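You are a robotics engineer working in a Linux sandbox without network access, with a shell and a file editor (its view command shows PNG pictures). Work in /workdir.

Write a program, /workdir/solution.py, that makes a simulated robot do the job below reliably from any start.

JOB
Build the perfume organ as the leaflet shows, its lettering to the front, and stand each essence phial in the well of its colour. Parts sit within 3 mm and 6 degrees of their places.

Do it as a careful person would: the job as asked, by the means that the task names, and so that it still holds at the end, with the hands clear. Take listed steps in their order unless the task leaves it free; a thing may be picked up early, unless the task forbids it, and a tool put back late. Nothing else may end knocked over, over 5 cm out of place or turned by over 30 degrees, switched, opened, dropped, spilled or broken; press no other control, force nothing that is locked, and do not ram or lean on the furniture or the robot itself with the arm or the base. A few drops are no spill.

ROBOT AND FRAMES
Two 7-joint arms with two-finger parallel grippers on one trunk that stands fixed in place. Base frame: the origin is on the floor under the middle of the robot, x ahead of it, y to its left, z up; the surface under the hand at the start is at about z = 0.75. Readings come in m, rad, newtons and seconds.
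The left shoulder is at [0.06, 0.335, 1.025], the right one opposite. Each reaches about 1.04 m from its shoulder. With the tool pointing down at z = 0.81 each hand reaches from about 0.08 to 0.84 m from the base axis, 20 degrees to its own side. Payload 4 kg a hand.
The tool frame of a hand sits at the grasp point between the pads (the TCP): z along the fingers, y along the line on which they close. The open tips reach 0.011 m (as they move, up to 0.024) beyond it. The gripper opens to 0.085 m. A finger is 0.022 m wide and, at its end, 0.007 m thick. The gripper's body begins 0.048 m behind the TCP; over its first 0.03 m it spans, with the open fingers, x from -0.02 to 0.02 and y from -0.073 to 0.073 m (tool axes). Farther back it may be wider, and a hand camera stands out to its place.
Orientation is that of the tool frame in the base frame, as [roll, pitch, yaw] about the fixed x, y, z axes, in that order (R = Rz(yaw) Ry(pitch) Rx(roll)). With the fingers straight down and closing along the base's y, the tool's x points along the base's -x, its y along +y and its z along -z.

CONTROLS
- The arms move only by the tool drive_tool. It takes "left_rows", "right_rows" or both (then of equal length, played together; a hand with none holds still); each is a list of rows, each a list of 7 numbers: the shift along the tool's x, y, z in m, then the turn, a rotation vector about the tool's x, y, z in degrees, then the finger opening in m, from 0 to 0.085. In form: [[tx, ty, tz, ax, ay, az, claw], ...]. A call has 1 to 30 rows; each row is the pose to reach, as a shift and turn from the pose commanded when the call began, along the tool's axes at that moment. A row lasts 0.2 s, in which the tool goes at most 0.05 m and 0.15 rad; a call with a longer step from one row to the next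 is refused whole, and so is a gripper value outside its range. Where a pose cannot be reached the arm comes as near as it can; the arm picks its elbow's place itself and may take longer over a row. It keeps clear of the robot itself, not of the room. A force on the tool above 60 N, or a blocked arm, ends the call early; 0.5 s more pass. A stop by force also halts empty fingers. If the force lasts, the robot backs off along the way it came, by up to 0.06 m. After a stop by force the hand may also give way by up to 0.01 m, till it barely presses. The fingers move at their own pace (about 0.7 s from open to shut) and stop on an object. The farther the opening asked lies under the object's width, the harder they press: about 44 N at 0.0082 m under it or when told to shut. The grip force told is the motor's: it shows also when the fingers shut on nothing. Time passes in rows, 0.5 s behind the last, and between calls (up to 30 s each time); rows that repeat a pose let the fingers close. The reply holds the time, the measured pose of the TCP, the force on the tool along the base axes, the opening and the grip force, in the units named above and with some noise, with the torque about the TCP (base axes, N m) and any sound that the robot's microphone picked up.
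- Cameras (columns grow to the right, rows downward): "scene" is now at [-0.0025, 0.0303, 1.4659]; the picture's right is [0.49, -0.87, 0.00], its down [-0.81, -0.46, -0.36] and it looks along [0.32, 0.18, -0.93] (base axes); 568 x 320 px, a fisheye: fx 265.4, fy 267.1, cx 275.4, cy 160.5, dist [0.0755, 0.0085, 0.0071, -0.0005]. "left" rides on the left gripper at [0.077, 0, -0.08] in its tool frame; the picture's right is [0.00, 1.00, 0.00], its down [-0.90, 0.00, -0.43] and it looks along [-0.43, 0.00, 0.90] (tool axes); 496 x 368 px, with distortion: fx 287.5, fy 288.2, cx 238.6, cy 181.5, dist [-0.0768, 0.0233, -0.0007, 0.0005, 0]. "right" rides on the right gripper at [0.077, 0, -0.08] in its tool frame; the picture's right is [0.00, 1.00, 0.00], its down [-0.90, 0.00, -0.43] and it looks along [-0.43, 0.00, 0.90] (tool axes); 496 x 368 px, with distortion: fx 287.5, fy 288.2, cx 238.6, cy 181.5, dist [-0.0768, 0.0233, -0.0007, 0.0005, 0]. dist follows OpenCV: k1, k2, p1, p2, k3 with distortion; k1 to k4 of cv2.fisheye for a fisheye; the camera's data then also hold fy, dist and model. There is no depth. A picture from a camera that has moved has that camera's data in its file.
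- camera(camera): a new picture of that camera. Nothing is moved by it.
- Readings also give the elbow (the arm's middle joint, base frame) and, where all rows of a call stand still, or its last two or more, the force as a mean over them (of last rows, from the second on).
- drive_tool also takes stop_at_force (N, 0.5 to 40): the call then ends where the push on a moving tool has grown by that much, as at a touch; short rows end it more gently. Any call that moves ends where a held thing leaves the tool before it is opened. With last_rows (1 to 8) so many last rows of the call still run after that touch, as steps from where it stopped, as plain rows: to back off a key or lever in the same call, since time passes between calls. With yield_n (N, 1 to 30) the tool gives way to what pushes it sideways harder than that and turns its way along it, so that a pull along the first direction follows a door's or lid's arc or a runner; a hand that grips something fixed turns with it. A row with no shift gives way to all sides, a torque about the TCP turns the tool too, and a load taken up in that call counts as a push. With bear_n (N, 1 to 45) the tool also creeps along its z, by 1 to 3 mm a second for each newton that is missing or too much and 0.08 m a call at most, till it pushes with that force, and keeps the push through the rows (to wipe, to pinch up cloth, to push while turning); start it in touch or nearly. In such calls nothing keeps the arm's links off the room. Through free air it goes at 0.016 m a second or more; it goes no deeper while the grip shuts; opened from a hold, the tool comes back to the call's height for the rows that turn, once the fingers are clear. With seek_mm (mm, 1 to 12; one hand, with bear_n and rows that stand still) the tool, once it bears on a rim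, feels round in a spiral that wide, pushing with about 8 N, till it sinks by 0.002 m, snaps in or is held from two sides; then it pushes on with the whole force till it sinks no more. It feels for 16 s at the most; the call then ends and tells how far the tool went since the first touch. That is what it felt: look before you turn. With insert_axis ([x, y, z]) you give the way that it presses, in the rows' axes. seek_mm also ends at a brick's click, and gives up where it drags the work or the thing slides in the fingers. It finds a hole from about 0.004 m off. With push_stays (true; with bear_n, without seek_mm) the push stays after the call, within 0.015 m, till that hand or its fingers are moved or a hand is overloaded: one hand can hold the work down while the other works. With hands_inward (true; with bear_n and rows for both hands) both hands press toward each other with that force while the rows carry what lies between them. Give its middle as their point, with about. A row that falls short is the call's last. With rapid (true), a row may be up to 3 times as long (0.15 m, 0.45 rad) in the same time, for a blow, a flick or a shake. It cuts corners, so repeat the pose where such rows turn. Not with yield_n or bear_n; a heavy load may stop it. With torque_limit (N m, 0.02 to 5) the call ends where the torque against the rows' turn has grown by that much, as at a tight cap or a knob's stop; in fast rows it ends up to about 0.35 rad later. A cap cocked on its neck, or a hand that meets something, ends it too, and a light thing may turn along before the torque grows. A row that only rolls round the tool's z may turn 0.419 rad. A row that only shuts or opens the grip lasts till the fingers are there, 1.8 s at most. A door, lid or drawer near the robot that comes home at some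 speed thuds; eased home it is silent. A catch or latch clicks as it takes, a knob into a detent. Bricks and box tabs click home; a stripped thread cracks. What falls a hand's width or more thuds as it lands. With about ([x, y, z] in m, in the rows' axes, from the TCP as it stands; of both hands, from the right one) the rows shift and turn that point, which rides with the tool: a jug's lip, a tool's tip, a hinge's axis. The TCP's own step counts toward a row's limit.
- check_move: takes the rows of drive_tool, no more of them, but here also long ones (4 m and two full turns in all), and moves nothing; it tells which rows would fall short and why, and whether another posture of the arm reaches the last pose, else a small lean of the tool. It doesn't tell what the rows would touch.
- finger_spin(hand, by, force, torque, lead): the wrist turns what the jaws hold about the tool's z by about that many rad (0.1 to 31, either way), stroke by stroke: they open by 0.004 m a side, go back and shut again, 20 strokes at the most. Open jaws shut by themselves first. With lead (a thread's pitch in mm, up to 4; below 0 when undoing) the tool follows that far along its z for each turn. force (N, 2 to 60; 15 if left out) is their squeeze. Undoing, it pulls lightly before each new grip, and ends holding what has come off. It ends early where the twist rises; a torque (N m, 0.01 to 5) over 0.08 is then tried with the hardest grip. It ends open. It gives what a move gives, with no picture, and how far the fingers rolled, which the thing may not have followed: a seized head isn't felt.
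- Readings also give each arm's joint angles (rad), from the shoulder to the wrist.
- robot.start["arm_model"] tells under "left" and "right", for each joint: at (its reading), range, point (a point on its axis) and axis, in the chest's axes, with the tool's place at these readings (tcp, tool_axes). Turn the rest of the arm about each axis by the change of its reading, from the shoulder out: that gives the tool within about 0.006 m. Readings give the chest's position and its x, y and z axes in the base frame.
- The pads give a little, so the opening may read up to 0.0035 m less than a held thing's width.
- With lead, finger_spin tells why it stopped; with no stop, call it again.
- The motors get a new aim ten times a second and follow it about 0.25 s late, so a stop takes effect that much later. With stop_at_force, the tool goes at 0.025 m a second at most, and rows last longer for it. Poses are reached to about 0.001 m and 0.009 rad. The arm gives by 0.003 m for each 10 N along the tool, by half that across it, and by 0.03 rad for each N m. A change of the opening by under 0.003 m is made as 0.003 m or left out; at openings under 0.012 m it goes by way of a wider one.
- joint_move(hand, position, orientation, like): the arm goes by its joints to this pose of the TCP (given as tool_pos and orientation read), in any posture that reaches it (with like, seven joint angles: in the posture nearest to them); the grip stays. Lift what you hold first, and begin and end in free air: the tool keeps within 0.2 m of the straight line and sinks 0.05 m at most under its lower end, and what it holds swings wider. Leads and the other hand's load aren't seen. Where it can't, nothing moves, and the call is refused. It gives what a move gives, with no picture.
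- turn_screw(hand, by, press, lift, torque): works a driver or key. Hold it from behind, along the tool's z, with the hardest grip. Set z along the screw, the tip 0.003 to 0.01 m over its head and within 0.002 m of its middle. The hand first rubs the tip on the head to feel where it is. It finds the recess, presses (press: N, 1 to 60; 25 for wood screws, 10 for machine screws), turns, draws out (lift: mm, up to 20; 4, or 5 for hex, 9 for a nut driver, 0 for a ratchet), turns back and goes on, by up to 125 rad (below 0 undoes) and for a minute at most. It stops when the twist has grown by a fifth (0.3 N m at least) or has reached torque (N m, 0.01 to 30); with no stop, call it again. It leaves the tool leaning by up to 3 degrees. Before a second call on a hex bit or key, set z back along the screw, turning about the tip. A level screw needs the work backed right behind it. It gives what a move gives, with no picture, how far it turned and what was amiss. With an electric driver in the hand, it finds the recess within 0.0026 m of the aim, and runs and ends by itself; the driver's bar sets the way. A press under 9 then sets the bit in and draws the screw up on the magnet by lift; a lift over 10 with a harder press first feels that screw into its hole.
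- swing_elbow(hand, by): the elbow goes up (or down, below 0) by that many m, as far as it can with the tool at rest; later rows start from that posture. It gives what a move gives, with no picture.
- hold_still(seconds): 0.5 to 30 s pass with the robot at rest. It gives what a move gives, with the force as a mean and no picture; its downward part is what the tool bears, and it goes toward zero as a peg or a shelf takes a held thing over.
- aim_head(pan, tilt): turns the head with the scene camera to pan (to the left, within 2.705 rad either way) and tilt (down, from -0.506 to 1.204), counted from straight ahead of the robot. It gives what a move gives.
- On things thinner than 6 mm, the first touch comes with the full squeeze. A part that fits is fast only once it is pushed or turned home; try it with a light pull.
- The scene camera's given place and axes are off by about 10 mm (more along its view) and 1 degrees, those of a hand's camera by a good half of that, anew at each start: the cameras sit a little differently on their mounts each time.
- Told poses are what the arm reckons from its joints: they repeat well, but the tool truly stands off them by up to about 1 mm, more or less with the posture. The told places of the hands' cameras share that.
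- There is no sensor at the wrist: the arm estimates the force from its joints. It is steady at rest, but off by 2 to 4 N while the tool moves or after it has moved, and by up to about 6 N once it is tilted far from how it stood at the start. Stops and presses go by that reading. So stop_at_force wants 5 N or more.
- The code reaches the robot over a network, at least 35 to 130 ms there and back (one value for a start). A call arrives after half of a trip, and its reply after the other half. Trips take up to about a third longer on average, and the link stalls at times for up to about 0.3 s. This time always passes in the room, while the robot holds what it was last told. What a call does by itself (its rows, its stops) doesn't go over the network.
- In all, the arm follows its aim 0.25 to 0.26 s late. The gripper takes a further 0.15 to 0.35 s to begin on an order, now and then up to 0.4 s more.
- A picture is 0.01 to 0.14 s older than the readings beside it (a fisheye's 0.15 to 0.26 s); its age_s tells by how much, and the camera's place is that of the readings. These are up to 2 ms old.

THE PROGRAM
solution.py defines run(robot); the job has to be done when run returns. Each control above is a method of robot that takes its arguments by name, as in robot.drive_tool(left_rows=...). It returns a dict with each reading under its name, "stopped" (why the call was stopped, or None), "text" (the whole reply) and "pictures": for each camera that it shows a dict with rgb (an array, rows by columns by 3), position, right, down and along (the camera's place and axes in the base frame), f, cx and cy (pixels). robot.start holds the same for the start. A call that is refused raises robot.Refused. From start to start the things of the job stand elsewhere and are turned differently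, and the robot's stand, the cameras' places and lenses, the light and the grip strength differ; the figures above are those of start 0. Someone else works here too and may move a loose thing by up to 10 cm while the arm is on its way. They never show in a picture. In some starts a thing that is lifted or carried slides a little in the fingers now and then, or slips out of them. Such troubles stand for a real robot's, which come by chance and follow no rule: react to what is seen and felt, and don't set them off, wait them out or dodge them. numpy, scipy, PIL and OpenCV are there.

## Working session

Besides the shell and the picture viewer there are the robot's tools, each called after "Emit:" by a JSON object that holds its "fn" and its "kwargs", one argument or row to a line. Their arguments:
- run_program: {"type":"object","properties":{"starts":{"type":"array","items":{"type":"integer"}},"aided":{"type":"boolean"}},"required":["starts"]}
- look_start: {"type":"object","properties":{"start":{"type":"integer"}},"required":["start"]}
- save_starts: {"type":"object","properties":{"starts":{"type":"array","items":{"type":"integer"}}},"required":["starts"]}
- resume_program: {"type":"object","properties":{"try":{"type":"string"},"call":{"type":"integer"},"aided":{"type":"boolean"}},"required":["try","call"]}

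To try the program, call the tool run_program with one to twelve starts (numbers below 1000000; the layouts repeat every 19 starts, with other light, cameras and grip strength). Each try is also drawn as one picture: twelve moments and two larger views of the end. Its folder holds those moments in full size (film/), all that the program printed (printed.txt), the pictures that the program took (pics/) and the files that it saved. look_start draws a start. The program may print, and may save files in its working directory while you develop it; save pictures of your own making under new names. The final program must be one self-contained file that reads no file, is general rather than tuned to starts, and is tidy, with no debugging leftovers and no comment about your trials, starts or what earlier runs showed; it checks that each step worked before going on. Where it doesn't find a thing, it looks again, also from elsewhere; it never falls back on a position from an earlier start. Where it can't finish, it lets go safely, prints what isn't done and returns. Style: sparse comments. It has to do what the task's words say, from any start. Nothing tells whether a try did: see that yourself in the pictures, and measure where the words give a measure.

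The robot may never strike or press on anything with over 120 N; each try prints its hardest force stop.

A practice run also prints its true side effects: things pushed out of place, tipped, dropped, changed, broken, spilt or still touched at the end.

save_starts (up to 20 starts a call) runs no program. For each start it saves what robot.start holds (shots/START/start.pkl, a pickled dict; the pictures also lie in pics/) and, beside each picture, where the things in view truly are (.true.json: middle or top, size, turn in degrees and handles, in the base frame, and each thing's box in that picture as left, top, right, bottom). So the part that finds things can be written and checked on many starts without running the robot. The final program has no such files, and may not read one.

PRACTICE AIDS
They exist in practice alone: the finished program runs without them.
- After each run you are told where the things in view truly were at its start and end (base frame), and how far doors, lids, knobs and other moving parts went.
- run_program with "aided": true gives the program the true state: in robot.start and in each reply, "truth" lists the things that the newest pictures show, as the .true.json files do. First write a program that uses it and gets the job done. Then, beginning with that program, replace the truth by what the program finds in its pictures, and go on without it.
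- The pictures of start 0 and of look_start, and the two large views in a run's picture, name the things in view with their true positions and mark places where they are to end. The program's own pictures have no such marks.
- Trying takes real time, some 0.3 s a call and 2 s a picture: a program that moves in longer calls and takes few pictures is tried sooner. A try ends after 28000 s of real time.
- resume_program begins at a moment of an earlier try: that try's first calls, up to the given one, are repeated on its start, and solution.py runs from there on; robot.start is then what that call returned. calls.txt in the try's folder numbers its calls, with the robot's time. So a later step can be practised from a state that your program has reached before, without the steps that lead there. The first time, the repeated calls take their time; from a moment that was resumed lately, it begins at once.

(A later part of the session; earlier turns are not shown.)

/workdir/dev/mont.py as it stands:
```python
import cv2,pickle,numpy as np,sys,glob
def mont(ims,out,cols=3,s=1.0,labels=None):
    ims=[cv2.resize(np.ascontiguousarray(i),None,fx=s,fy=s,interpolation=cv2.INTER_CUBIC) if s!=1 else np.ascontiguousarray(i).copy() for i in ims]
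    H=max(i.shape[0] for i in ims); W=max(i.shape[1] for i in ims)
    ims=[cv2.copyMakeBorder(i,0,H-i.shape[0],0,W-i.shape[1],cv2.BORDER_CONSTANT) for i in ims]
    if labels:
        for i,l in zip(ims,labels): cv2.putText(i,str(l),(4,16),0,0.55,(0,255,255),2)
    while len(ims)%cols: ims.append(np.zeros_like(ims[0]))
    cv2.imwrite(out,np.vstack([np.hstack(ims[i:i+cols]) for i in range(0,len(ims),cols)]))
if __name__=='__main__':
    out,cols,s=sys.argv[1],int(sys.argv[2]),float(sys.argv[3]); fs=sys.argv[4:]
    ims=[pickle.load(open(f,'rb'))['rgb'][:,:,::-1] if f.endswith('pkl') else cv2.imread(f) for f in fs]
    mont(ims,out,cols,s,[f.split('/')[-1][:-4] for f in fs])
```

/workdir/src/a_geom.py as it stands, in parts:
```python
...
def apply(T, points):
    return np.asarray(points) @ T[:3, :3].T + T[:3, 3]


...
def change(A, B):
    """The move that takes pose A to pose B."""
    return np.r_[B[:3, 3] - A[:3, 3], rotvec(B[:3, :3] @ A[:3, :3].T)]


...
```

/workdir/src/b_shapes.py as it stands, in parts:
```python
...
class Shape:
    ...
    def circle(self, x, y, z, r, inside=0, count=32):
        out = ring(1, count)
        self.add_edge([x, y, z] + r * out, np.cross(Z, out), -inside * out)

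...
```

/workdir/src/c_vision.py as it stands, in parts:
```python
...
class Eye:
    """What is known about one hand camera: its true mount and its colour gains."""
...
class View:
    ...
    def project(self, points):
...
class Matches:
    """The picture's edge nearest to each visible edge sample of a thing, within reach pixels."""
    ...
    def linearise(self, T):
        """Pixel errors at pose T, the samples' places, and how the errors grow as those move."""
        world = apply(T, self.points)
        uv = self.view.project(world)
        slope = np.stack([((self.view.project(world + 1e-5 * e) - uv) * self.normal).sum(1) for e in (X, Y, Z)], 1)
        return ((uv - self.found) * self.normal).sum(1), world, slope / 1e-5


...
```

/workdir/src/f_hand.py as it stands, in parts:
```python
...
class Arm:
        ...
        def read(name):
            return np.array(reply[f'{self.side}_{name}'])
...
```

Emit:
{"fn": "run_program", "kwargs": {
  "starts": [39,40,42,44,46,47,48,50,51,52,54,56],
  "aided": true
}}

```text
start 39: the program ran to its end; ended at 146 s after 90 calls; force stops 0; side effects: none; picture: runs/009_start39/film.png
truly, at the start (base frame, m): organ base middle [0.469, -0.009, 0.77], turned 83.0 degrees; stepped cheek middle [0.506, -0.324, 0.845], turned 180.0 degrees; stepped cheek middle [0.558, -0.324, 0.845], turned 180.0 degrees; green tier middle [0.41, 0.284, 0.767], turned -90.0 degrees; brown essence phial middle [0.391, -0.378, 0.788], turned -69.0 degrees; black essence phial middle [0.333, -0.319, 0.788], turned -134.0 degrees; teal essence phial middle [0.449, -0.26, 0.788], turned -43.0 degrees; grey essence phial middle [0.4, -0.208, 0.788], turned 139.0 degrees; pink tier middle [0.486, 0.284,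 0.767], turned -90.0 degrees; red essence phial middle [0.333, -0.201, 0.788], turned -160.0 degrees; purple essence phial middle [0.449, -0.378, 0.788], turned -17.0 degrees; pink essence phial middle [0.391, -0.26, 0.788], turned -95.0 degrees; blue essence phial middle [0.333, -0.378, 0.788], turned -121.0 degrees; cream tier middle [0.334, 0.284, 0.767], turned -90.0 degrees; yellow essence phial middle [0.452, -0.306, 0.788], turned 68.0 degrees; green essence phial middle [0.391, -0.319, 0.788], turned -82.0 degrees
truly, at the end (base frame, m): organ base middle [0.469, -0.009, 0.77], turned 83.0 degrees; stepped cheek middle [0.506, -0.324, 0.845], turned 180.0 degrees; stepped cheek middle [0.558, -0.324, 0.845], turned 180.0 degrees; green tier middle [0.41, 0.284, 0.767], turned -90.0 degrees; brown essence phial middle [0.391, -0.378, 0.788], turned -69.0 degrees; black essence phial middle [0.333, -0.319, 0.788], turned -134.0 degrees; teal essence phial middle [0.449, -0.26, 0.788], turned -43.0 degrees; grey essence phial middle [0.4, -0.208, 0.788], turned 139.0 degrees; pink tier middle [0.486, 0.284, 0.767], turned -90.0 degrees; red essence phial middle [0.333, -0.201, 0.788], turned -160.0 degrees; purple essence phial middle [0.449, -0.378, 0.788], turned -17.0 degrees; pink essence phial middle [0.391, -0.26, 0.788], turned -95.0 degrees; blue essence phial middle [0.333, -0.378, 0.788], turned -121.0 degrees; cream tier middle [0.334, 0.284, 0.767], turned -90.0 degrees; yellow essence phial middle [0.452, -0.306, 0.788], turned 68.0 degrees; green essence phial middle [0.391, -0.319, 0.788], turned -82.0 degrees
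-7 ->27 -9 ->27 46 48 35 44 41 44 34 20 7 8 22 37 55 54 24
59 57 46 48 40 48 39 26 11 12 26 42 58 59 28

start 40: the program ran to its end; ended at 141 s after 90 calls; force stops 0; side effects: none; picture: runs/009_start40/film.png
truly, at the start (base frame, m): organ base middle [0.388, 0.052, 0.77], turned -89.0 degrees; stepped cheek middle [0.482, -0.264, 0.845], turned -179.0 degrees; stepped cheek middle [0.534, -0.263, 0.845], turned -179.0 degrees; green tier middle [0.373, 0.342, 0.767], turned -89.0 degrees; brown essence phial middle [0.371, -0.33, 0.788], turned 118.0 degrees; black essence phial middle [0.309, -0.262, 0.788], turned -133.0 degrees; teal essence phial middle [0.424, -0.201, 0.788], turned -42.0 degrees; grey essence phial middle [0.374, -0.141, 0.788], turned -133.0 degrees; pink tier middle [0.449, 0.344, 0.767], turned -89.0 degrees; red essence phial middle [0.307, -0.144, 0.788], turned -159.0 degrees; purple essence phial middle [0.427, -0.319, 0.788], turned -16.0 degrees; pink essence phial middle [0.366, -0.202, 0.788], turned -94.0 degrees; blue essence phial middle [0.311, -0.321, 0.788], turned -120.0 degrees; cream tier middle [0.237, 0.344, 0.765], turned 84.0 degrees; yellow essence phial middle [0.425, -0.26, 0.788], turned -29.0 degrees; green essence phial middle [0.367, -0.261, 0.788], turned -81.0 degrees
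truly, at the end (base frame, m): organ base middle [0.388, 0.052, 0.77], turned -89.0 degrees; stepped cheek middle [0.482, -0.264, 0.845], turned -179.0 degrees; stepped cheek middle [0.534, -0.263, 0.845], turned -179.0 degrees; green tier middle [0.373, 0.342, 0.767], turned -89.0 degrees; brown essence phial middle [0.371, -0.33, 0.788], turned 118.0 degrees; black essence phial middle [0.309, -0.262, 0.788], turned -133.0 degrees; teal essence phial middle [0.424, -0.201, 0.788], turned -42.0 degrees; grey essence phial middle [0.374, -0.141, 0.788], turned -133.0 degrees; pink tier middle [0.449, 0.344, 0.767], turned -89.0 degrees; red essence phial middle [0.307, -0.144, 0.788], turned -159.0 degrees; purple essence phial middle [0.427, -0.319, 0.788], turned -16.0 degrees; pink essence phial middle [0.366, -0.202, 0.788], turned -94.0 degrees; blue essence phial middle [0.311, -0.321, 0.788], turned -120.0 degrees; cream tier middle [0.237, 0.344, 0.765], turned 84.0 degrees; yellow essence phial middle [0.425, -0.26, 0.788], turned -29.0 degrees; green essence phial middle [0.367, -0.261, 0.788], turned -81.0 degrees
right go None [-1.3   0.75 -1.68  1.27  0.79  1.86 -0.14] [-1.3   0.57 -1.37  1.27  0.56  1.71  0.06]
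9 -7 ->27 13 24 14 27 24 28 18 5 -3 ->30 33 47 63 78 79 45
58 58 46 48 40 40 30 15 4 7 18 34 53 54 31

start 42: the program ran to its end; ended at 140 s after 89 calls; force stops 0; side effects: none; picture: runs/009_start42/film.png
truly, at the start (base frame, m): organ base middle [0.371, 0.049, 0.77], turned -88.0 degrees; stepped cheek middle [0.47, -0.265, 0.845], turned -178.0 degrees; stepped cheek middle [0.522, -0.263, 0.845], turned -178.0 degrees; green tier middle [0.351, 0.339, 0.767], turned -88.0 degrees; brown essence phial middle [0.357, -0.323, 0.788], turned -67.0 degrees; black essence phial middle [0.297, -0.266, 0.788], turned -132.0 degrees; teal essence phial middle [0.411, -0.203, 0.788], turned -41.0 degrees; grey essence phial middle [0.351, -0.146, 0.788], turned -106.0 degrees; pink tier middle [0.427, 0.342, 0.767], turned -88.0 degrees; red essence phial middle [0.293, -0.149, 0.788], turned -158.0 degrees; purple essence phial middle [0.415, -0.321, 0.788], turned -15.0 degrees; pink essence phial middle [0.353, -0.205, 0.788], turned -93.0 degrees; blue essence phial middle [0.299, -0.325, 0.788], turned -119.0 degrees; cream tier middle [0.275, 0.336, 0.767], turned -88.0 degrees; yellow essence phial middle [0.427, -0.25, 0.788], turned 33.0 degrees; green essence phial middle [0.355, -0.264, 0.788], turned -80.0 degrees
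truly, at the end (base frame, m): organ base middle [0.371, 0.049, 0.77], turned -88.0 degrees; stepped cheek middle [0.47, -0.265, 0.845], turned -178.0 degrees; stepped cheek middle [0.522, -0.263, 0.845], turned -178.0 degrees; green tier middle [0.351, 0.339, 0.767], turned -88.0 degrees; brown essence phial middle [0.357, -0.323, 0.788], turned -67.0 degrees; black essence phial middle [0.297, -0.266, 0.788], turned -132.0 degrees; teal essence phial middle [0.411, -0.203, 0.788], turned -41.0 degrees; grey essence phial middle [0.351, -0.146, 0.788], turned -106.0 degrees; pink tier middle [0.427, 0.342, 0.767], turned -88.0 degrees; red essence phial middle [0.293, -0.149, 0.788], turned -158.0 degrees; purple essence phial middle [0.415, -0.321, 0.788], turned -15.0 degrees; pink essence phial middle [0.353, -0.205, 0.788], turned -93.0 degrees; blue essence phial middle [0.299, -0.325, 0.788], turned -119.0 degrees; cream tier middle [0.275, 0.336, 0.767], turned -88.0 degrees; yellow essence phial middle [0.427, -0.25, 0.788], turned 33.0 degrees; green essence phial middle [0.355, -0.264, 0.788], turned -80.0 degrees
17 -7 ->27 24 34 22 34 32 34 23 10 0 2 12 27 46 45 16
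59 58 46 48 40 39 29 14 3 7 18 33 54 54 33

start 44: the program ran to its end; ended at 138 s after 90 calls; force stops 0; side effects: none; picture: runs/009_start44/film.png
truly, at the start (base frame, m): organ base middle [0.467, 0.02, 0.77], turned -176.0 degrees; stepped cheek middle [0.576, -0.318, 0.845], turned -180.0 degrees; stepped cheek middle [0.628, -0.318, 0.845], turned -180.0 degrees; green tier middle [0.48, 0.325, 0.767], turned -95.0 degrees; brown essence phial middle [0.461, -0.372, 0.788], turned -69.0 degrees; black essence phial middle [0.392, -0.297, 0.788], turned -2.0 degrees; teal essence phial middle [0.519, -0.254, 0.788], turned -43.0 degrees; grey essence phial middle [0.461, -0.195, 0.788], turned -108.0 degrees; pink tier middle [0.555, 0.29, 0.767], turned -90.0 degrees; red essence phial middle [0.403, -0.195, 0.788], turned -160.0 degrees; purple essence phial middle [0.519, -0.372, 0.788], turned -17.0 degrees; pink essence phial middle [0.461, -0.254, 0.788], turned -95.0 degrees; blue essence phial middle [0.406, -0.39, 0.788], turned 65.0 degrees; cream tier middle [0.403, 0.29, 0.767], turned -90.0 degrees; yellow essence phial middle [0.519, -0.313, 0.788], turned -30.0 degrees; green essence phial middle [0.461, -0.313, 0.788], turned -82.0 degrees
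truly, at the end (base frame, m): organ base middle [0.467, 0.02, 0.77], turned -176.0 degrees; stepped cheek middle [0.576, -0.318, 0.845], turned -180.0 degrees; stepped cheek middle [0.628, -0.318, 0.845], turned -180.0 degrees; green tier middle [0.48, 0.325, 0.767], turned -95.0 degrees; brown essence phial middle [0.461, -0.372, 0.788], turned -69.0 degrees; black essence phial middle [0.392, -0.297, 0.788], turned -2.0 degrees; teal essence phial middle [0.519, -0.254, 0.788], turned -43.0 degrees; grey essence phial middle [0.461, -0.195, 0.788], turned -108.0 degrees; pink tier middle [0.555, 0.29, 0.767], turned -90.0 degrees; red essence phial middle [0.403, -0.195, 0.788], turned -160.0 degrees; purple essence phial middle [0.519, -0.372, 0.788], turned -17.0 degrees; pink essence phial middle [0.461, -0.254, 0.788], turned -95.0 degrees; blue essence phial middle [0.406, -0.39, 0.788], turned 65.0 degrees; cream tier middle [0.403, 0.29, 0.767], turned -90.0 degrees; yellow essence phial middle [0.519, -0.313, 0.788], turned -30.0 degrees; green essence phial middle [0.461, -0.313, 0.788], turned -82.0 degrees
-11 ->27 -6 ->27 47 48 36 44 41 45 36 23 9 11 23 39 56 57 25
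59 58 46 48 39 47 37 24 9 11 23 39 57 57 27

start 46: the program ran to its end; ended at 136 s after 90 calls; force stops 0; side effects: none; picture: runs/009_start46/film.png
truly, at the start (base frame, m): organ base middle [0.488, 0.1, 0.77], turned -90.0 degrees; stepped cheek middle [0.576, -0.218, 0.845], turned -180.0 degrees; stepped cheek middle [0.628, -0.218, 0.845], turned -180.0 degrees; green tier middle [0.494, 0.395, 0.767], turned -90.0 degrees; brown essence phial middle [0.464, -0.289, 0.788], turned -139.0 degrees; black essence phial middle [0.403, -0.213, 0.788], turned -134.0 degrees; teal essence phial middle [0.519, -0.154, 0.788], turned -43.0 degrees; grey essence phial middle [0.461, -0.095, 0.788], turned -108.0 degrees; pink tier middle [0.555, 0.39, 0.767], turned -90.0 degrees; red essence phial middle [0.403, -0.095, 0.788], turned -160.0 degrees; purple essence phial middle [0.519, -0.272, 0.788], turned -17.0 degrees; pink essence phial middle [0.461, -0.154, 0.788], turned -95.0 degrees; blue essence phial middle [0.403, -0.272, 0.788], turned -121.0 degrees; cream tier middle [0.403, 0.39, 0.767], turned -90.0 degrees; yellow essence phial middle [0.519, -0.213, 0.788], turned -30.0 degrees; green essence phial middle [0.461, -0.213, 0.788], turned -82.0 degrees
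truly, at the end (base frame, m): organ base middle [0.488, 0.1, 0.77], turned -90.0 degrees; stepped cheek middle [0.576, -0.218, 0.845], turned -180.0 degrees; stepped cheek middle [0.628, -0.218, 0.845], turned -180.0 degrees; green tier middle [0.494, 0.395, 0.767], turned -90.0 degrees; brown essence phial middle [0.464, -0.289, 0.788], turned -139.0 degrees; black essence phial middle [0.403, -0.213, 0.788], turned -134.0 degrees; teal essence phial middle [0.519, -0.154, 0.788], turned -43.0 degrees; grey essence phial middle [0.461, -0.095, 0.788], turned -108.0 degrees; pink tier middle [0.555, 0.39, 0.767], turned -90.0 degrees; red essence phial middle [0.403, -0.095, 0.788], turned -160.0 degrees; purple essence phial middle [0.519, -0.272, 0.788], turned -17.0 degrees; pink essence phial middle [0.461, -0.154, 0.788], turned -95.0 degrees; blue essence phial middle [0.403, -0.272, 0.788], turned -121.0 degrees; cream tier middle [0.403, 0.39, 0.767], turned -90.0 degrees; yellow essence phial middle [0.519, -0.213, 0.788], turned -30.0 degrees; green essence phial middle [0.461, -0.213, 0.788], turned -82.0 degrees
12 -1 ->27 16 27 17 30 27 37 20 3 -1 ->29 28 42 54 67 68 40
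59 58 46 48 40 47 35 21 8 9 22 37 57 57 25

start 47: the program ran to its end; ended at 135 s after 90 calls; force stops 0; side effects: none; picture: runs/009_start47/film.png
truly, at the start (base frame, m): organ base middle [0.442, 0.0, 0.77], turned -90.0 degrees; stepped cheek middle [0.531, -0.318, 0.845], turned -180.0 degrees; stepped cheek middle [0.583, -0.318, 0.845], turned -180.0 degrees; green tier middle [0.433, 0.29, 0.767], turned -90.0 degrees; brown essence phial middle [0.416, -0.372, 0.788], turned -69.0 degrees; black essence phial middle [0.358, -0.313, 0.788], turned -134.0 degrees; teal essence phial middle [0.474, -0.254, 0.788], turned -43.0 degrees; grey essence phial middle [0.416, -0.195, 0.788], turned -108.0 degrees; pink tier middle [0.509, 0.29, 0.767], turned -90.0 degrees; red essence phial middle [0.358, -0.195, 0.788], turned -160.0 degrees; purple essence phial middle [0.474, -0.372, 0.788], turned -17.0 degrees; pink essence phial middle [0.416, -0.254, 0.788], turned -95.0 degrees; blue essence phial middle [0.342, -0.36, 0.788], turned -167.0 degrees; cream tier middle [0.347, 0.308, 0.767], turned -90.0 degrees; yellow essence phial middle [0.474, -0.313, 0.788], turned -30.0 degrees; green essence phial middle [0.416, -0.313, 0.788], turned -82.0 degrees
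truly, at the end (base frame, m): organ base middle [0.442, 0.0, 0.77], turned -90.0 degrees; stepped cheek middle [0.531, -0.318, 0.845], turned -180.0 degrees; stepped cheek middle [0.583, -0.318, 0.845], turned -180.0 degrees; green tier middle [0.433, 0.29, 0.767], turned -90.0 degrees; brown essence phial middle [0.416, -0.372, 0.788], turned -69.0 degrees; black essence phial middle [0.358, -0.313, 0.788], turned -134.0 degrees; teal essence phial middle [0.474, -0.254, 0.788], turned -43.0 degrees; grey essence phial middle [0.416, -0.195, 0.788], turned -108.0 degrees; pink tier middle [0.509, 0.29, 0.767], turned -90.0 degrees; red essence phial middle [0.358, -0.195, 0.788], turned -160.0 degrees; purple essence phial middle [0.474, -0.372, 0.788], turned -17.0 degrees; pink essence phial middle [0.416, -0.254, 0.788], turned -95.0 degrees; blue essence phial middle [0.342, -0.36, 0.788], turned -167.0 degrees; cream tier middle [0.347, 0.308, 0.767], turned -90.0 degrees; yellow essence phial middle [0.474, -0.313, 0.788], turned -30.0 degrees; green essence phial middle [0.416, -0.313, 0.788], turned -82.0 degrees
right go None [-1.31  0.65 -1.51  1.27  0.67  1.77 -0.03] [-1.28  0.53 -1.28  1.27  0.51  1.69  0.11]
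14 -8 ->27 19 30 19 31 30 31 23 9 0 ->26 28 42 59 75 75 41
58 58 46 48 40 46 37 22 8 10 22 38 56 57 27

start 48: the program ran to its end; ended at 137 s after 90 calls; force stops 0; side effects: none; picture: runs/009_start48/film.png
truly, at the start (base frame, m): organ base middle [0.488, 0.15, 0.77], turned -90.0 degrees; stepped cheek middle [0.576, -0.168, 0.845], turned 180.0 degrees; stepped cheek middle [0.628, -0.168, 0.845], turned 180.0 degrees; green tier middle [0.479, 0.44, 0.767], turned -90.0 degrees; brown essence phial middle [0.461, -0.222, 0.788], turned -69.0 degrees; black essence phial middle [0.403, -0.163, 0.788], turned -134.0 degrees; teal essence phial middle [0.519, -0.104, 0.788], turned -43.0 degrees; grey essence phial middle [0.461, -0.045, 0.788], turned -108.0 degrees; pink tier middle [0.555, 0.44, 0.767], turned -90.0 degrees; red essence phial middle [0.384, -0.047, 0.788], turned -61.0 degrees; purple essence phial middle [0.519, -0.222, 0.788], turned -17.0 degrees; pink essence phial middle [0.461, -0.104, 0.788], turned -95.0 degrees; blue essence phial middle [0.403, -0.222, 0.788], turned -121.0 degrees; cream tier middle [0.328, 0.212, 0.758], turned 88.0 degrees; yellow essence phial middle [0.519, -0.163, 0.788], turned -30.0 degrees; green essence phial middle [0.461, -0.163, 0.788], turned -82.0 degrees
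truly, at the end (base frame, m): organ base middle [0.488, 0.15, 0.77], turned -90.0 degrees; stepped cheek middle [0.576, -0.168, 0.845], turned 180.0 degrees; stepped cheek middle [0.628, -0.168, 0.845], turned 180.0 degrees; green tier middle [0.479, 0.44, 0.767], turned -90.0 degrees; brown essence phial middle [0.461, -0.222, 0.788], turned -69.0 degrees; black essence phial middle [0.403, -0.163, 0.788], turned -134.0 degrees; teal essence phial middle [0.519, -0.104, 0.788], turned -43.0 degrees; grey essence phial middle [0.461, -0.045, 0.788], turned -108.0 degrees; pink tier middle [0.555, 0.44, 0.767], turned -90.0 degrees; red essence phial middle [0.384, -0.047, 0.788], turned -61.0 degrees; purple essence phial middle [0.519, -0.222, 0.788], turned -17.0 degrees; pink essence phial middle [0.461, -0.104, 0.788], turned -95.0 degrees; blue essence phial middle [0.403, -0.222, 0.788], turned -121.0 degrees; cream tier middle [0.328, 0.212, 0.758], turned 88.0 degrees; yellow essence phial middle [0.519, -0.163, 0.788], turned -30.0 degrees; green essence phial middle [0.461, -0.163, 0.788], turned -82.0 degrees
-1 ->27 -1 ->27 46 48 35 45 41 51 35 15 13 14 26 40 51 53 15
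59 57 46 48 40 46 33 20 7 9 21 36 55 56 25

start 50: the program ran to its end; ended at 138 s after 90 calls; force stops 0; side effects: none; picture: runs/009_start50/film.png
truly, at the start (base frame, m): organ base middle [0.383, 0.148, 0.77], turned -91.0 degrees; stepped cheek middle [0.464, -0.172, 0.845], turned 179.0 degrees; stepped cheek middle [0.516, -0.173, 0.845], turned 179.0 degrees; green tier middle [0.381, 0.438, 0.767], turned -91.0 degrees; brown essence phial middle [0.348, -0.224, 0.788], turned -70.0 degrees; black essence phial middle [0.275, -0.165, 0.788], turned -89.0 degrees; teal essence phial middle [0.408, -0.107, 0.788], turned -44.0 degrees; grey essence phial middle [0.352, -0.047, 0.788], turned -109.0 degrees; pink tier middle [0.457, 0.436, 0.767], turned -91.0 degrees; red essence phial middle [0.294, -0.045, 0.788], turned -161.0 degrees; purple essence phial middle [0.406, -0.225, 0.788], turned -18.0 degrees; pink essence phial middle [0.346, -0.117, 0.788], turned -137.0 degrees; blue essence phial middle [0.29, -0.222, 0.788], turned -122.0 degrees; cream tier middle [0.305, 0.439, 0.767], turned -91.0 degrees; yellow essence phial middle [0.407, -0.166, 0.788], turned -31.0 degrees; green essence phial middle [0.349, -0.165, 0.788], turned -83.0 degrees
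truly, at the end (base frame, m): organ base middle [0.383, 0.148, 0.77], turned -91.0 degrees; stepped cheek middle [0.464, -0.172, 0.845], turned 179.0 degrees; stepped cheek middle [0.516, -0.173, 0.845], turned 179.0 degrees; green tier middle [0.381, 0.438, 0.767], turned -91.0 degrees; brown essence phial middle [0.348, -0.224, 0.788], turned -70.0 degrees; black essence phial middle [0.275, -0.165, 0.788], turned -89.0 degrees; teal essence phial middle [0.408, -0.107, 0.788], turned -44.0 degrees; grey essence phial middle [0.352, -0.047, 0.788], turned -109.0 degrees; pink tier middle [0.457, 0.436, 0.767], turned -91.0 degrees; red essence phial middle [0.294, -0.045, 0.788], turned -161.0 degrees; purple essence phial middle [0.406, -0.225, 0.788], turned -18.0 degrees; pink essence phial middle [0.346, -0.117, 0.788], turned -137.0 degrees; blue essence phial middle [0.29, -0.222, 0.788], turned -122.0 degrees; cream tier middle [0.305, 0.439, 0.767], turned -91.0 degrees; yellow essence phial middle [0.407, -0.166, 0.788], turned -31.0 degrees; green essence phial middle [0.349, -0.165, 0.788], turned -83.0 degrees
4 -4 ->27 7 16 9 21 19 27 9 2 -6 ->30 31 45 59 71 72 47
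59 58 46 48 39 35 26 14 3 8 18 33 55 56 34

start 51: the program ran to its end; ended at 141 s after 90 calls; force stops 0; side effects: none; picture: runs/009_start51/film.png
truly, at the start (base frame, m): organ base middle [0.488, 0.0, 0.77], turned -90.0 degrees; stepped cheek middle [0.576, -0.318, 0.845], turned -180.0 degrees; stepped cheek middle [0.628, -0.318, 0.845], turned -180.0 degrees; green tier middle [0.493, 0.349, 0.767], turned -88.0 degrees; brown essence phial middle [0.461, -0.372, 0.788], turned -69.0 degrees; black essence phial middle [0.403, -0.313, 0.788], turned -134.0 degrees; teal essence phial middle [0.519, -0.254, 0.788], turned -43.0 degrees; grey essence phial middle [0.461, -0.195, 0.788], turned -108.0 degrees; pink tier middle [0.555, 0.29, 0.767], turned -90.0 degrees; red essence phial middle [0.403, -0.195, 0.788], turned -160.0 degrees; purple essence phial middle [0.519, -0.372, 0.788], turned -17.0 degrees; pink essence phial middle [0.461, -0.254, 0.788], turned -95.0 degrees; blue essence phial middle [0.384, -0.371, 0.788], turned 77.0 degrees; cream tier middle [0.406, 0.305, 0.767], turned -92.0 degrees; yellow essence phial middle [0.519, -0.313, 0.788], turned -30.0 degrees; green essence phial middle [0.461, -0.313, 0.788], turned -82.0 degrees
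truly, at the end (base frame, m): organ base middle [0.488, 0.0, 0.77], turned -90.0 degrees; stepped cheek middle [0.576, -0.318, 0.845], turned -180.0 degrees; stepped cheek middle [0.628, -0.318, 0.845], turned -180.0 degrees; green tier middle [0.493, 0.349, 0.767], turned -88.0 degrees; brown essence phial middle [0.461, -0.372, 0.788], turned -69.0 degrees; black essence phial middle [0.403, -0.313, 0.788], turned -134.0 degrees; teal essence phial middle [0.519, -0.254, 0.788], turned -43.0 degrees; grey essence phial middle [0.461, -0.195, 0.788], turned -108.0 degrees; pink tier middle [0.555, 0.29, 0.767], turned -90.0 degrees; red essence phial middle [0.403, -0.195, 0.788], turned -160.0 degrees; purple essence phial middle [0.519, -0.372, 0.788], turned -17.0 degrees; pink essence phial middle [0.461, -0.254, 0.788], turned -95.0 degrees; blue essence phial middle [0.384, -0.371, 0.788], turned 77.0 degrees; cream tier middle [0.406, 0.305, 0.767], turned -92.0 degrees; yellow essence phial middle [0.519, -0.313, 0.788], turned -30.0 degrees; green essence phial middle [0.461, -0.313, 0.788], turned -82.0 degrees
-10 ->27 -3 ->27 47 48 35 45 41 46 37 25 10 11 24 40 57 57 24
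58 58 46 48 40 50 40 27 13 14 27 43 60 60 29

start 52: the program ran to its end; ended at 134 s after 87 calls; force stops 0; side effects: none; picture: runs/009_start52/film.png
truly, at the start (base frame, m): organ base middle [0.538, 0.15, 0.77], turned -90.0 degrees; stepped cheek middle [0.626, -0.168, 0.845], turned 180.0 degrees; stepped cheek middle [0.678, -0.168, 0.845], turned 180.0 degrees; green tier middle [0.529, 0.44, 0.767], turned -90.0 degrees; brown essence phial middle [0.524, -0.235, 0.788], turned -79.0 degrees; black essence phial middle [0.453, -0.163, 0.788], turned -134.0 degrees; teal essence phial middle [0.56, -0.095, 0.788], turned -38.0 degrees; grey essence phial middle [0.511, -0.045, 0.788], turned -108.0 degrees; pink tier middle [0.607, 0.504, 0.767], turned -88.0 degrees; red essence phial middle [0.453, -0.045, 0.788], turned -160.0 degrees; purple essence phial middle [0.569, -0.222, 0.788], turned -17.0 degrees; pink essence phial middle [0.511, -0.104, 0.788], turned -95.0 degrees; blue essence phial middle [0.441, -0.218, 0.788], turned -64.0 degrees; cream tier middle [0.453, 0.44, 0.767], turned -90.0 degrees; yellow essence phial middle [0.569, -0.163, 0.788], turned -30.0 degrees; green essence phial middle [0.511, -0.163, 0.788], turned -82.0 degrees
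truly, at the end (base frame, m): organ base middle [0.538, 0.15, 0.77], turned -90.0 degrees; stepped cheek middle [0.626, -0.168, 0.845], turned 180.0 degrees; stepped cheek middle [0.678, -0.168, 0.845], turned 180.0 degrees; green tier middle [0.529, 0.44, 0.767], turned -90.0 degrees; brown essence phial middle [0.524, -0.235, 0.788], turned -79.0 degrees; black essence phial middle [0.453, -0.163, 0.788], turned -134.0 degrees; teal essence phial middle [0.56, -0.095, 0.788], turned -38.0 degrees; grey essence phial middle [0.511, -0.045, 0.788], turned -108.0 degrees; pink tier middle [0.607, 0.504, 0.767], turned -88.0 degrees; red essence phial middle [0.453, -0.045, 0.788], turned -160.0 degrees; purple essence phial middle [0.569, -0.222, 0.788], turned -17.0 degrees; pink essence phial middle [0.511, -0.104, 0.788], turned -95.0 degrees; blue essence phial middle [0.441, -0.218, 0.788], turned -64.0 degrees; cream tier middle [0.453, 0.44, 0.767], turned -90.0 degrees; yellow essence phial middle [0.569, -0.163, 0.788], turned -30.0 degrees; green essence phial middle [0.511, -0.163, 0.788], turned -82.0 degrees
6 14 8 19 11 23 21 35 22 0 1 1 11 20 33 34 0
34 36 21 32 19 35 27 14 2 3 15 30 47 48 16

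start 54: the program ran to its end; ended at 140 s after 90 calls; force stops 0; side effects: none; picture: runs/009_start54/film.png
truly, at the start (base frame, m): organ base middle [0.388, 0.05, 0.77], turned -90.0 degrees; stepped cheek middle [0.476, -0.268, 0.845], turned -180.0 degrees; stepped cheek middle [0.528, -0.268, 0.845], turned -180.0 degrees; green tier middle [0.379, 0.34, 0.767], turned -90.0 degrees; brown essence phial middle [0.361, -0.322, 0.788], turned -69.0 degrees; black essence phial middle [0.303, -0.263, 0.788], turned -134.0 degrees; teal essence phial middle [0.419, -0.204, 0.788], turned -43.0 degrees; grey essence phial middle [0.361, -0.145, 0.788], turned -108.0 degrees; pink tier middle [0.455, 0.34, 0.767], turned -90.0 degrees; red essence phial middle [0.303, -0.145, 0.788], turned -160.0 degrees; purple essence phial middle [0.419, -0.322, 0.788], turned -17.0 degrees; pink essence phial middle [0.361, -0.217, 0.788], turned 102.0 degrees; blue essence phial middle [0.303, -0.322, 0.788], turned -121.0 degrees; cream tier middle [0.303, 0.34, 0.767], turned -90.0 degrees; yellow essence phial middle [0.419, -0.263, 0.788], turned -30.0 degrees; green essence phial middle [0.361, -0.263, 0.788], turned -82.0 degrees
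truly, at the end (base frame, m): organ base middle [0.388, 0.05, 0.77], turned -90.0 degrees; stepped cheek middle [0.476, -0.268, 0.845], turned -180.0 degrees; stepped cheek middle [0.528, -0.268, 0.845], turned -180.0 degrees; green tier middle [0.379, 0.34, 0.767], turned -90.0 degrees; brown essence phial middle [0.361, -0.322, 0.788], turned -69.0 degrees; black essence phial middle [0.303, -0.263, 0.788], turned -134.0 degrees; teal essence phial middle [0.419, -0.204, 0.788], turned -43.0 degrees; grey essence phial middle [0.361, -0.145, 0.788], turned -108.0 degrees; pink tier middle [0.455, 0.34, 0.767], turned -90.0 degrees; red essence phial middle [0.303, -0.145, 0.788], turned -160.0 degrees; purple essence phial middle [0.419, -0.322, 0.788], turned -17.0 degrees; pink essence phial middle [0.361, -0.217, 0.788], turned 102.0 degrees; blue essence phial middle [0.303, -0.322, 0.788], turned -121.0 degrees; cream tier middle [0.303, 0.34, 0.767], turned -90.0 degrees; yellow essence phial middle [0.419, -0.263, 0.788], turned -30.0 degrees; green essence phial middle [0.361, -0.263, 0.788], turned -82.0 degrees
-13 ->27 -4 ->27 47 48 36 45 41 43 32 18 5 8 20 36 54 54 26
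58 58 46 48 40 40 29 15 4 7 18 34 54 54 31

start 56: the program ran to its end; ended at 141 s after 90 calls; force stops 0; side effects: none; picture: runs/009_start56/film.png
truly, at the start (base frame, m): organ base middle [0.355, 0.049, 0.77], turned -89.0 degrees; stepped cheek middle [0.447, -0.268, 0.845], turned -179.0 degrees; stepped cheek middle [0.499, -0.267, 0.845], turned -179.0 degrees; green tier middle [0.343, 0.339, 0.767], turned -89.0 degrees; brown essence phial middle [0.333, -0.323, 0.788], turned -68.0 degrees; black essence phial middle [0.274, -0.265, 0.788], turned -133.0 degrees; teal essence phial middle [0.389, -0.204, 0.788], turned -42.0 degrees; grey essence phial middle [0.316, -0.144, 0.788], turned -166.0 degrees; pink tier middle [0.419, 0.34, 0.767], turned -89.0 degrees; red essence phial middle [0.273, -0.147, 0.788], turned -159.0 degrees; purple essence phial middle [0.382, -0.332, 0.788], turned 33.0 degrees; pink essence phial middle [0.331, -0.205, 0.788], turned -94.0 degrees; blue essence phial middle [0.275, -0.324, 0.788], turned -120.0 degrees; cream tier middle [0.267, 0.338, 0.767], turned -89.0 degrees; yellow essence phial middle [0.39, -0.263, 0.788], turned -29.0 degrees; green essence phial middle [0.332, -0.264, 0.788], turned -81.0 degrees
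truly, at the end (base frame, m): organ base middle [0.355, 0.049, 0.77], turned -89.0 degrees; stepped cheek middle [0.447, -0.268, 0.845], turned -179.0 degrees; stepped cheek middle [0.499, -0.267, 0.845], turned -179.0 degrees; green tier middle [0.343, 0.339, 0.767], turned -89.0 degrees; brown essence phial middle [0.333, -0.323, 0.788], turned -68.0 degrees; black essence phial middle [0.274, -0.265, 0.788], turned -133.0 degrees; teal essence phial middle [0.389, -0.204, 0.788], turned -42.0 degrees; grey essence phial middle [0.316, -0.144, 0.788], turned -166.0 degrees; pink tier middle [0.419, 0.34, 0.767], turned -89.0 degrees; red essence phial middle [0.273, -0.147, 0.788], turned -159.0 degrees; purple essence phial middle [0.382, -0.332, 0.788], turned 33.0 degrees; pink essence phial middle [0.331, -0.205, 0.788], turned -94.0 degrees; blue essence phial middle [0.275, -0.324, 0.788], turned -120.0 degrees; cream tier middle [0.267, 0.338, 0.767], turned -89.0 degrees; yellow essence phial middle [0.39, -0.263, 0.788], turned -29.0 degrees; green essence phial middle [0.332, -0.264, 0.788], turned -81.0 degrees
right go None [-1.29  0.81 -1.76  1.28  0.85  1.91 -0.19] [-1.31  0.64 -1.49  1.27  0.65  1.76 -0.01]
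14 -6 ->27 19 30 19 32 30 30 21 8 0 ->30 33 49 66 81 81 53
59 58 46 48 40 37 27 14 3 8 18 33 53 53 35
```

```bash
cd /workdir && mkdir -p data && for d in runs/008_* runs/009_*; do cp $d/survey.pkl data/s${d##*start}.pkl; done; ls data | tr '\n' ' '; cat > dev/load.py <<'E'
import sys,glob,pickle,time,os; sys.path.insert(0,'/workdir/dev')
exec(''.join(open(f).read() for f in sorted(glob.glob('/workdir/src/*.py'))))
from mont import mont
np.set_printoptions(precision=2,suppress=True,linewidth=170)
STARTS=sorted(int(f.split('/s')[-1][:-4]) for f in glob.glob('/workdir/data/s*.pkl'))
def load(k,cal=False):
    d=pickle.load(open(f'/workdir/data/s{k}.pkl','rb')); eyes={'left':Eye(),'right':Eye()}; V=[]
    if cal:
        for s,f in pickle.load(open(f'/workdir/data/c{k}.pkl','rb'))['fix'].items(): eyes[s].fix=f
    for e in d['log']:
        p=dict(e['pic']); p['rgb']=cv2.imdecode(p['rgb'],1); v=View(p,eyes[e['side']],e['width']); v.tag,v.side,v.e=e['tag'],e['side'],e; V.append(v)
    return V,eyes,d['truth']
def bgr(v): return np.uint8(v.rgb[:,:,::-1]).copy()
def overlay(view,things,s=2,im=None):
    im=cv2.resize(bgr(view),None,fx=s,fy=s,interpolation=cv2.INTER_CUBIC) if im is None else im
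    for thing in things:
        if thing.T is None: continue
        m=Matches(view,thing,things,2)
        if not len(m.points): continue
        uv=view.project(apply(thing.T,m.points)); e=m.linearise(thing.T)[0]
        for a,w,r in zip(uv,m.weight,e): cv2.circle(im,tuple(int(x) for x in (a+.5)*s*16-8),14,(0,255,0) if w>.5 and abs(r)<.9 else (0,0,255),-1,cv2.LINE_AA,4)
    return im
E
cat > /tmp/t.py <<'E'
exec(open('dev/load.py').read())
V,eyes,tr=load(22); print([(v.side[0],v.tag) for v in V])
mont([bgr(v) for v in V[:5]+V[13:18]+V[5:7]+V[9:13]],'v/m.png',4,0.9)
for k in STARTS:
    V,eyes,tr=load(k)
    for s in ('left','right'):
        d=np.array([change(v.e['told'],v.tool) for v in V if v.side==s])*1000; d0=np.array([change(v.e['told0'],v.tool) for v in V if v.side==s])*1000
        if k<42: print(k,s,d.mean(0),d.std(0),d0.std(0))
    print(k,[(t['name'][:8],t['centre'],t['yaw'],t['tilt'],t['size']) for t in tr.values() if t['name'] in('organ leaflet',)],[n for n in tr if 'crest' in n or 'holder' in n])
E
python3 /tmp/t.py
```

```text
s19.pkl s22.pkl s30.pkl s39.pkl s40.pkl s42.pkl s44.pkl s46.pkl s47.pkl s48.pkl s50.pkl s51.pkl s52.pkl s54.pkl s56.pkl [('r', 'survey'), ('r', 'survey'), ('r', 'survey'), ('r', 'survey'), ('r', 'ahead'), ('r', 'high'), ('r', 'high'), ('r', 'high'), ('r', 'high'), ('r', 'close'), ('r', 'close'), ('r', 'close'), ('r', 'close'), ('l', 'survey'), ('l', 'survey'), ('l', 'survey'), ('l', 'survey'), ('l', 'ahead'), ('l', 'high'), ('l', 'high'), ('l', 'high'), ('l', 'high'), ('l', 'close'), ('l', 'close'), ('l', 'close'), ('l', 'close')]
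19 left [ 0.25  0.95 -0.77 -0.06 -0.59 -0.22] [0.23 0.21 0.27 0.87 1.08 1.11] [0.18 0.22 0.19 0.57 0.72 0.73]
19 right [ 0.5   0.41 -0.24 -0.18 -0.35  0.84] [0.19 0.2  0.21 0.9  0.45 1.64] [0.26 0.19 0.16 0.43 0.84 1.12]
19 [] []
22 left [-1.11 -0.33 -1.23  0.15 -1.07 -0.03] [0.32 0.29 0.33 1.09 0.53 1.67] [0.26 0.39 0.23 0.81 0.38 0.84]
22 right [-0.59 -0.02 -0.32 -0.73 -1.26  0.04] [0.24 0.46 0.37 0.87 1.09 1.52] [0.27 0.27 0.26 0.86 0.84 0.8 ]
22 [] []
30 left [-0.84  0.8  -1.08  0.56 -0.86  0.04] [0.31 0.23 0.32 1.02 1.26 1.08] [0.21 0.29 0.32 1.76 1.2  1.03]
30 right [-0.3   0.66 -0.21 -0.3  -0.6   0.81] [0.21 0.29 0.22 0.64 0.99 1.32] [0.23 0.24 0.26 0.61 0.52 1.  ]
30 [] []
39 left [-0.12  1.09 -1.11  0.81  1.76 -0.07] [0.25 0.19 0.32 0.64 1.19 1.12] [0.22 0.2  0.3  0.63 0.7  0.87]
39 right [ 0.06  0.65 -0.29  0.38  2.27  0.64] [0.15 0.13 0.22 0.97 0.54 1.35] [0.25 0.22 0.22 0.62 0.74 0.8 ]
39 [] []
40 left [ 0.93  0.18 -1.    1.14  0.37  0.02] [0.27 0.35 0.31 0.92 1.31 1.78] [0.27 0.21 0.3  1.07 1.11 0.44]
40 right [ 0.67  0.06 -0.33  0.19  0.37  0.09] [0.22 0.15 0.2  0.76 0.89 0.84] [0.17 0.21 0.19 0.95 0.61 0.61]
40 [] []
42 [] []
44 [] []
46 [] []
47 [] []
48 [] []
50 [] []
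51 [] []
52 [] []
54 [] []
56 [] []
```

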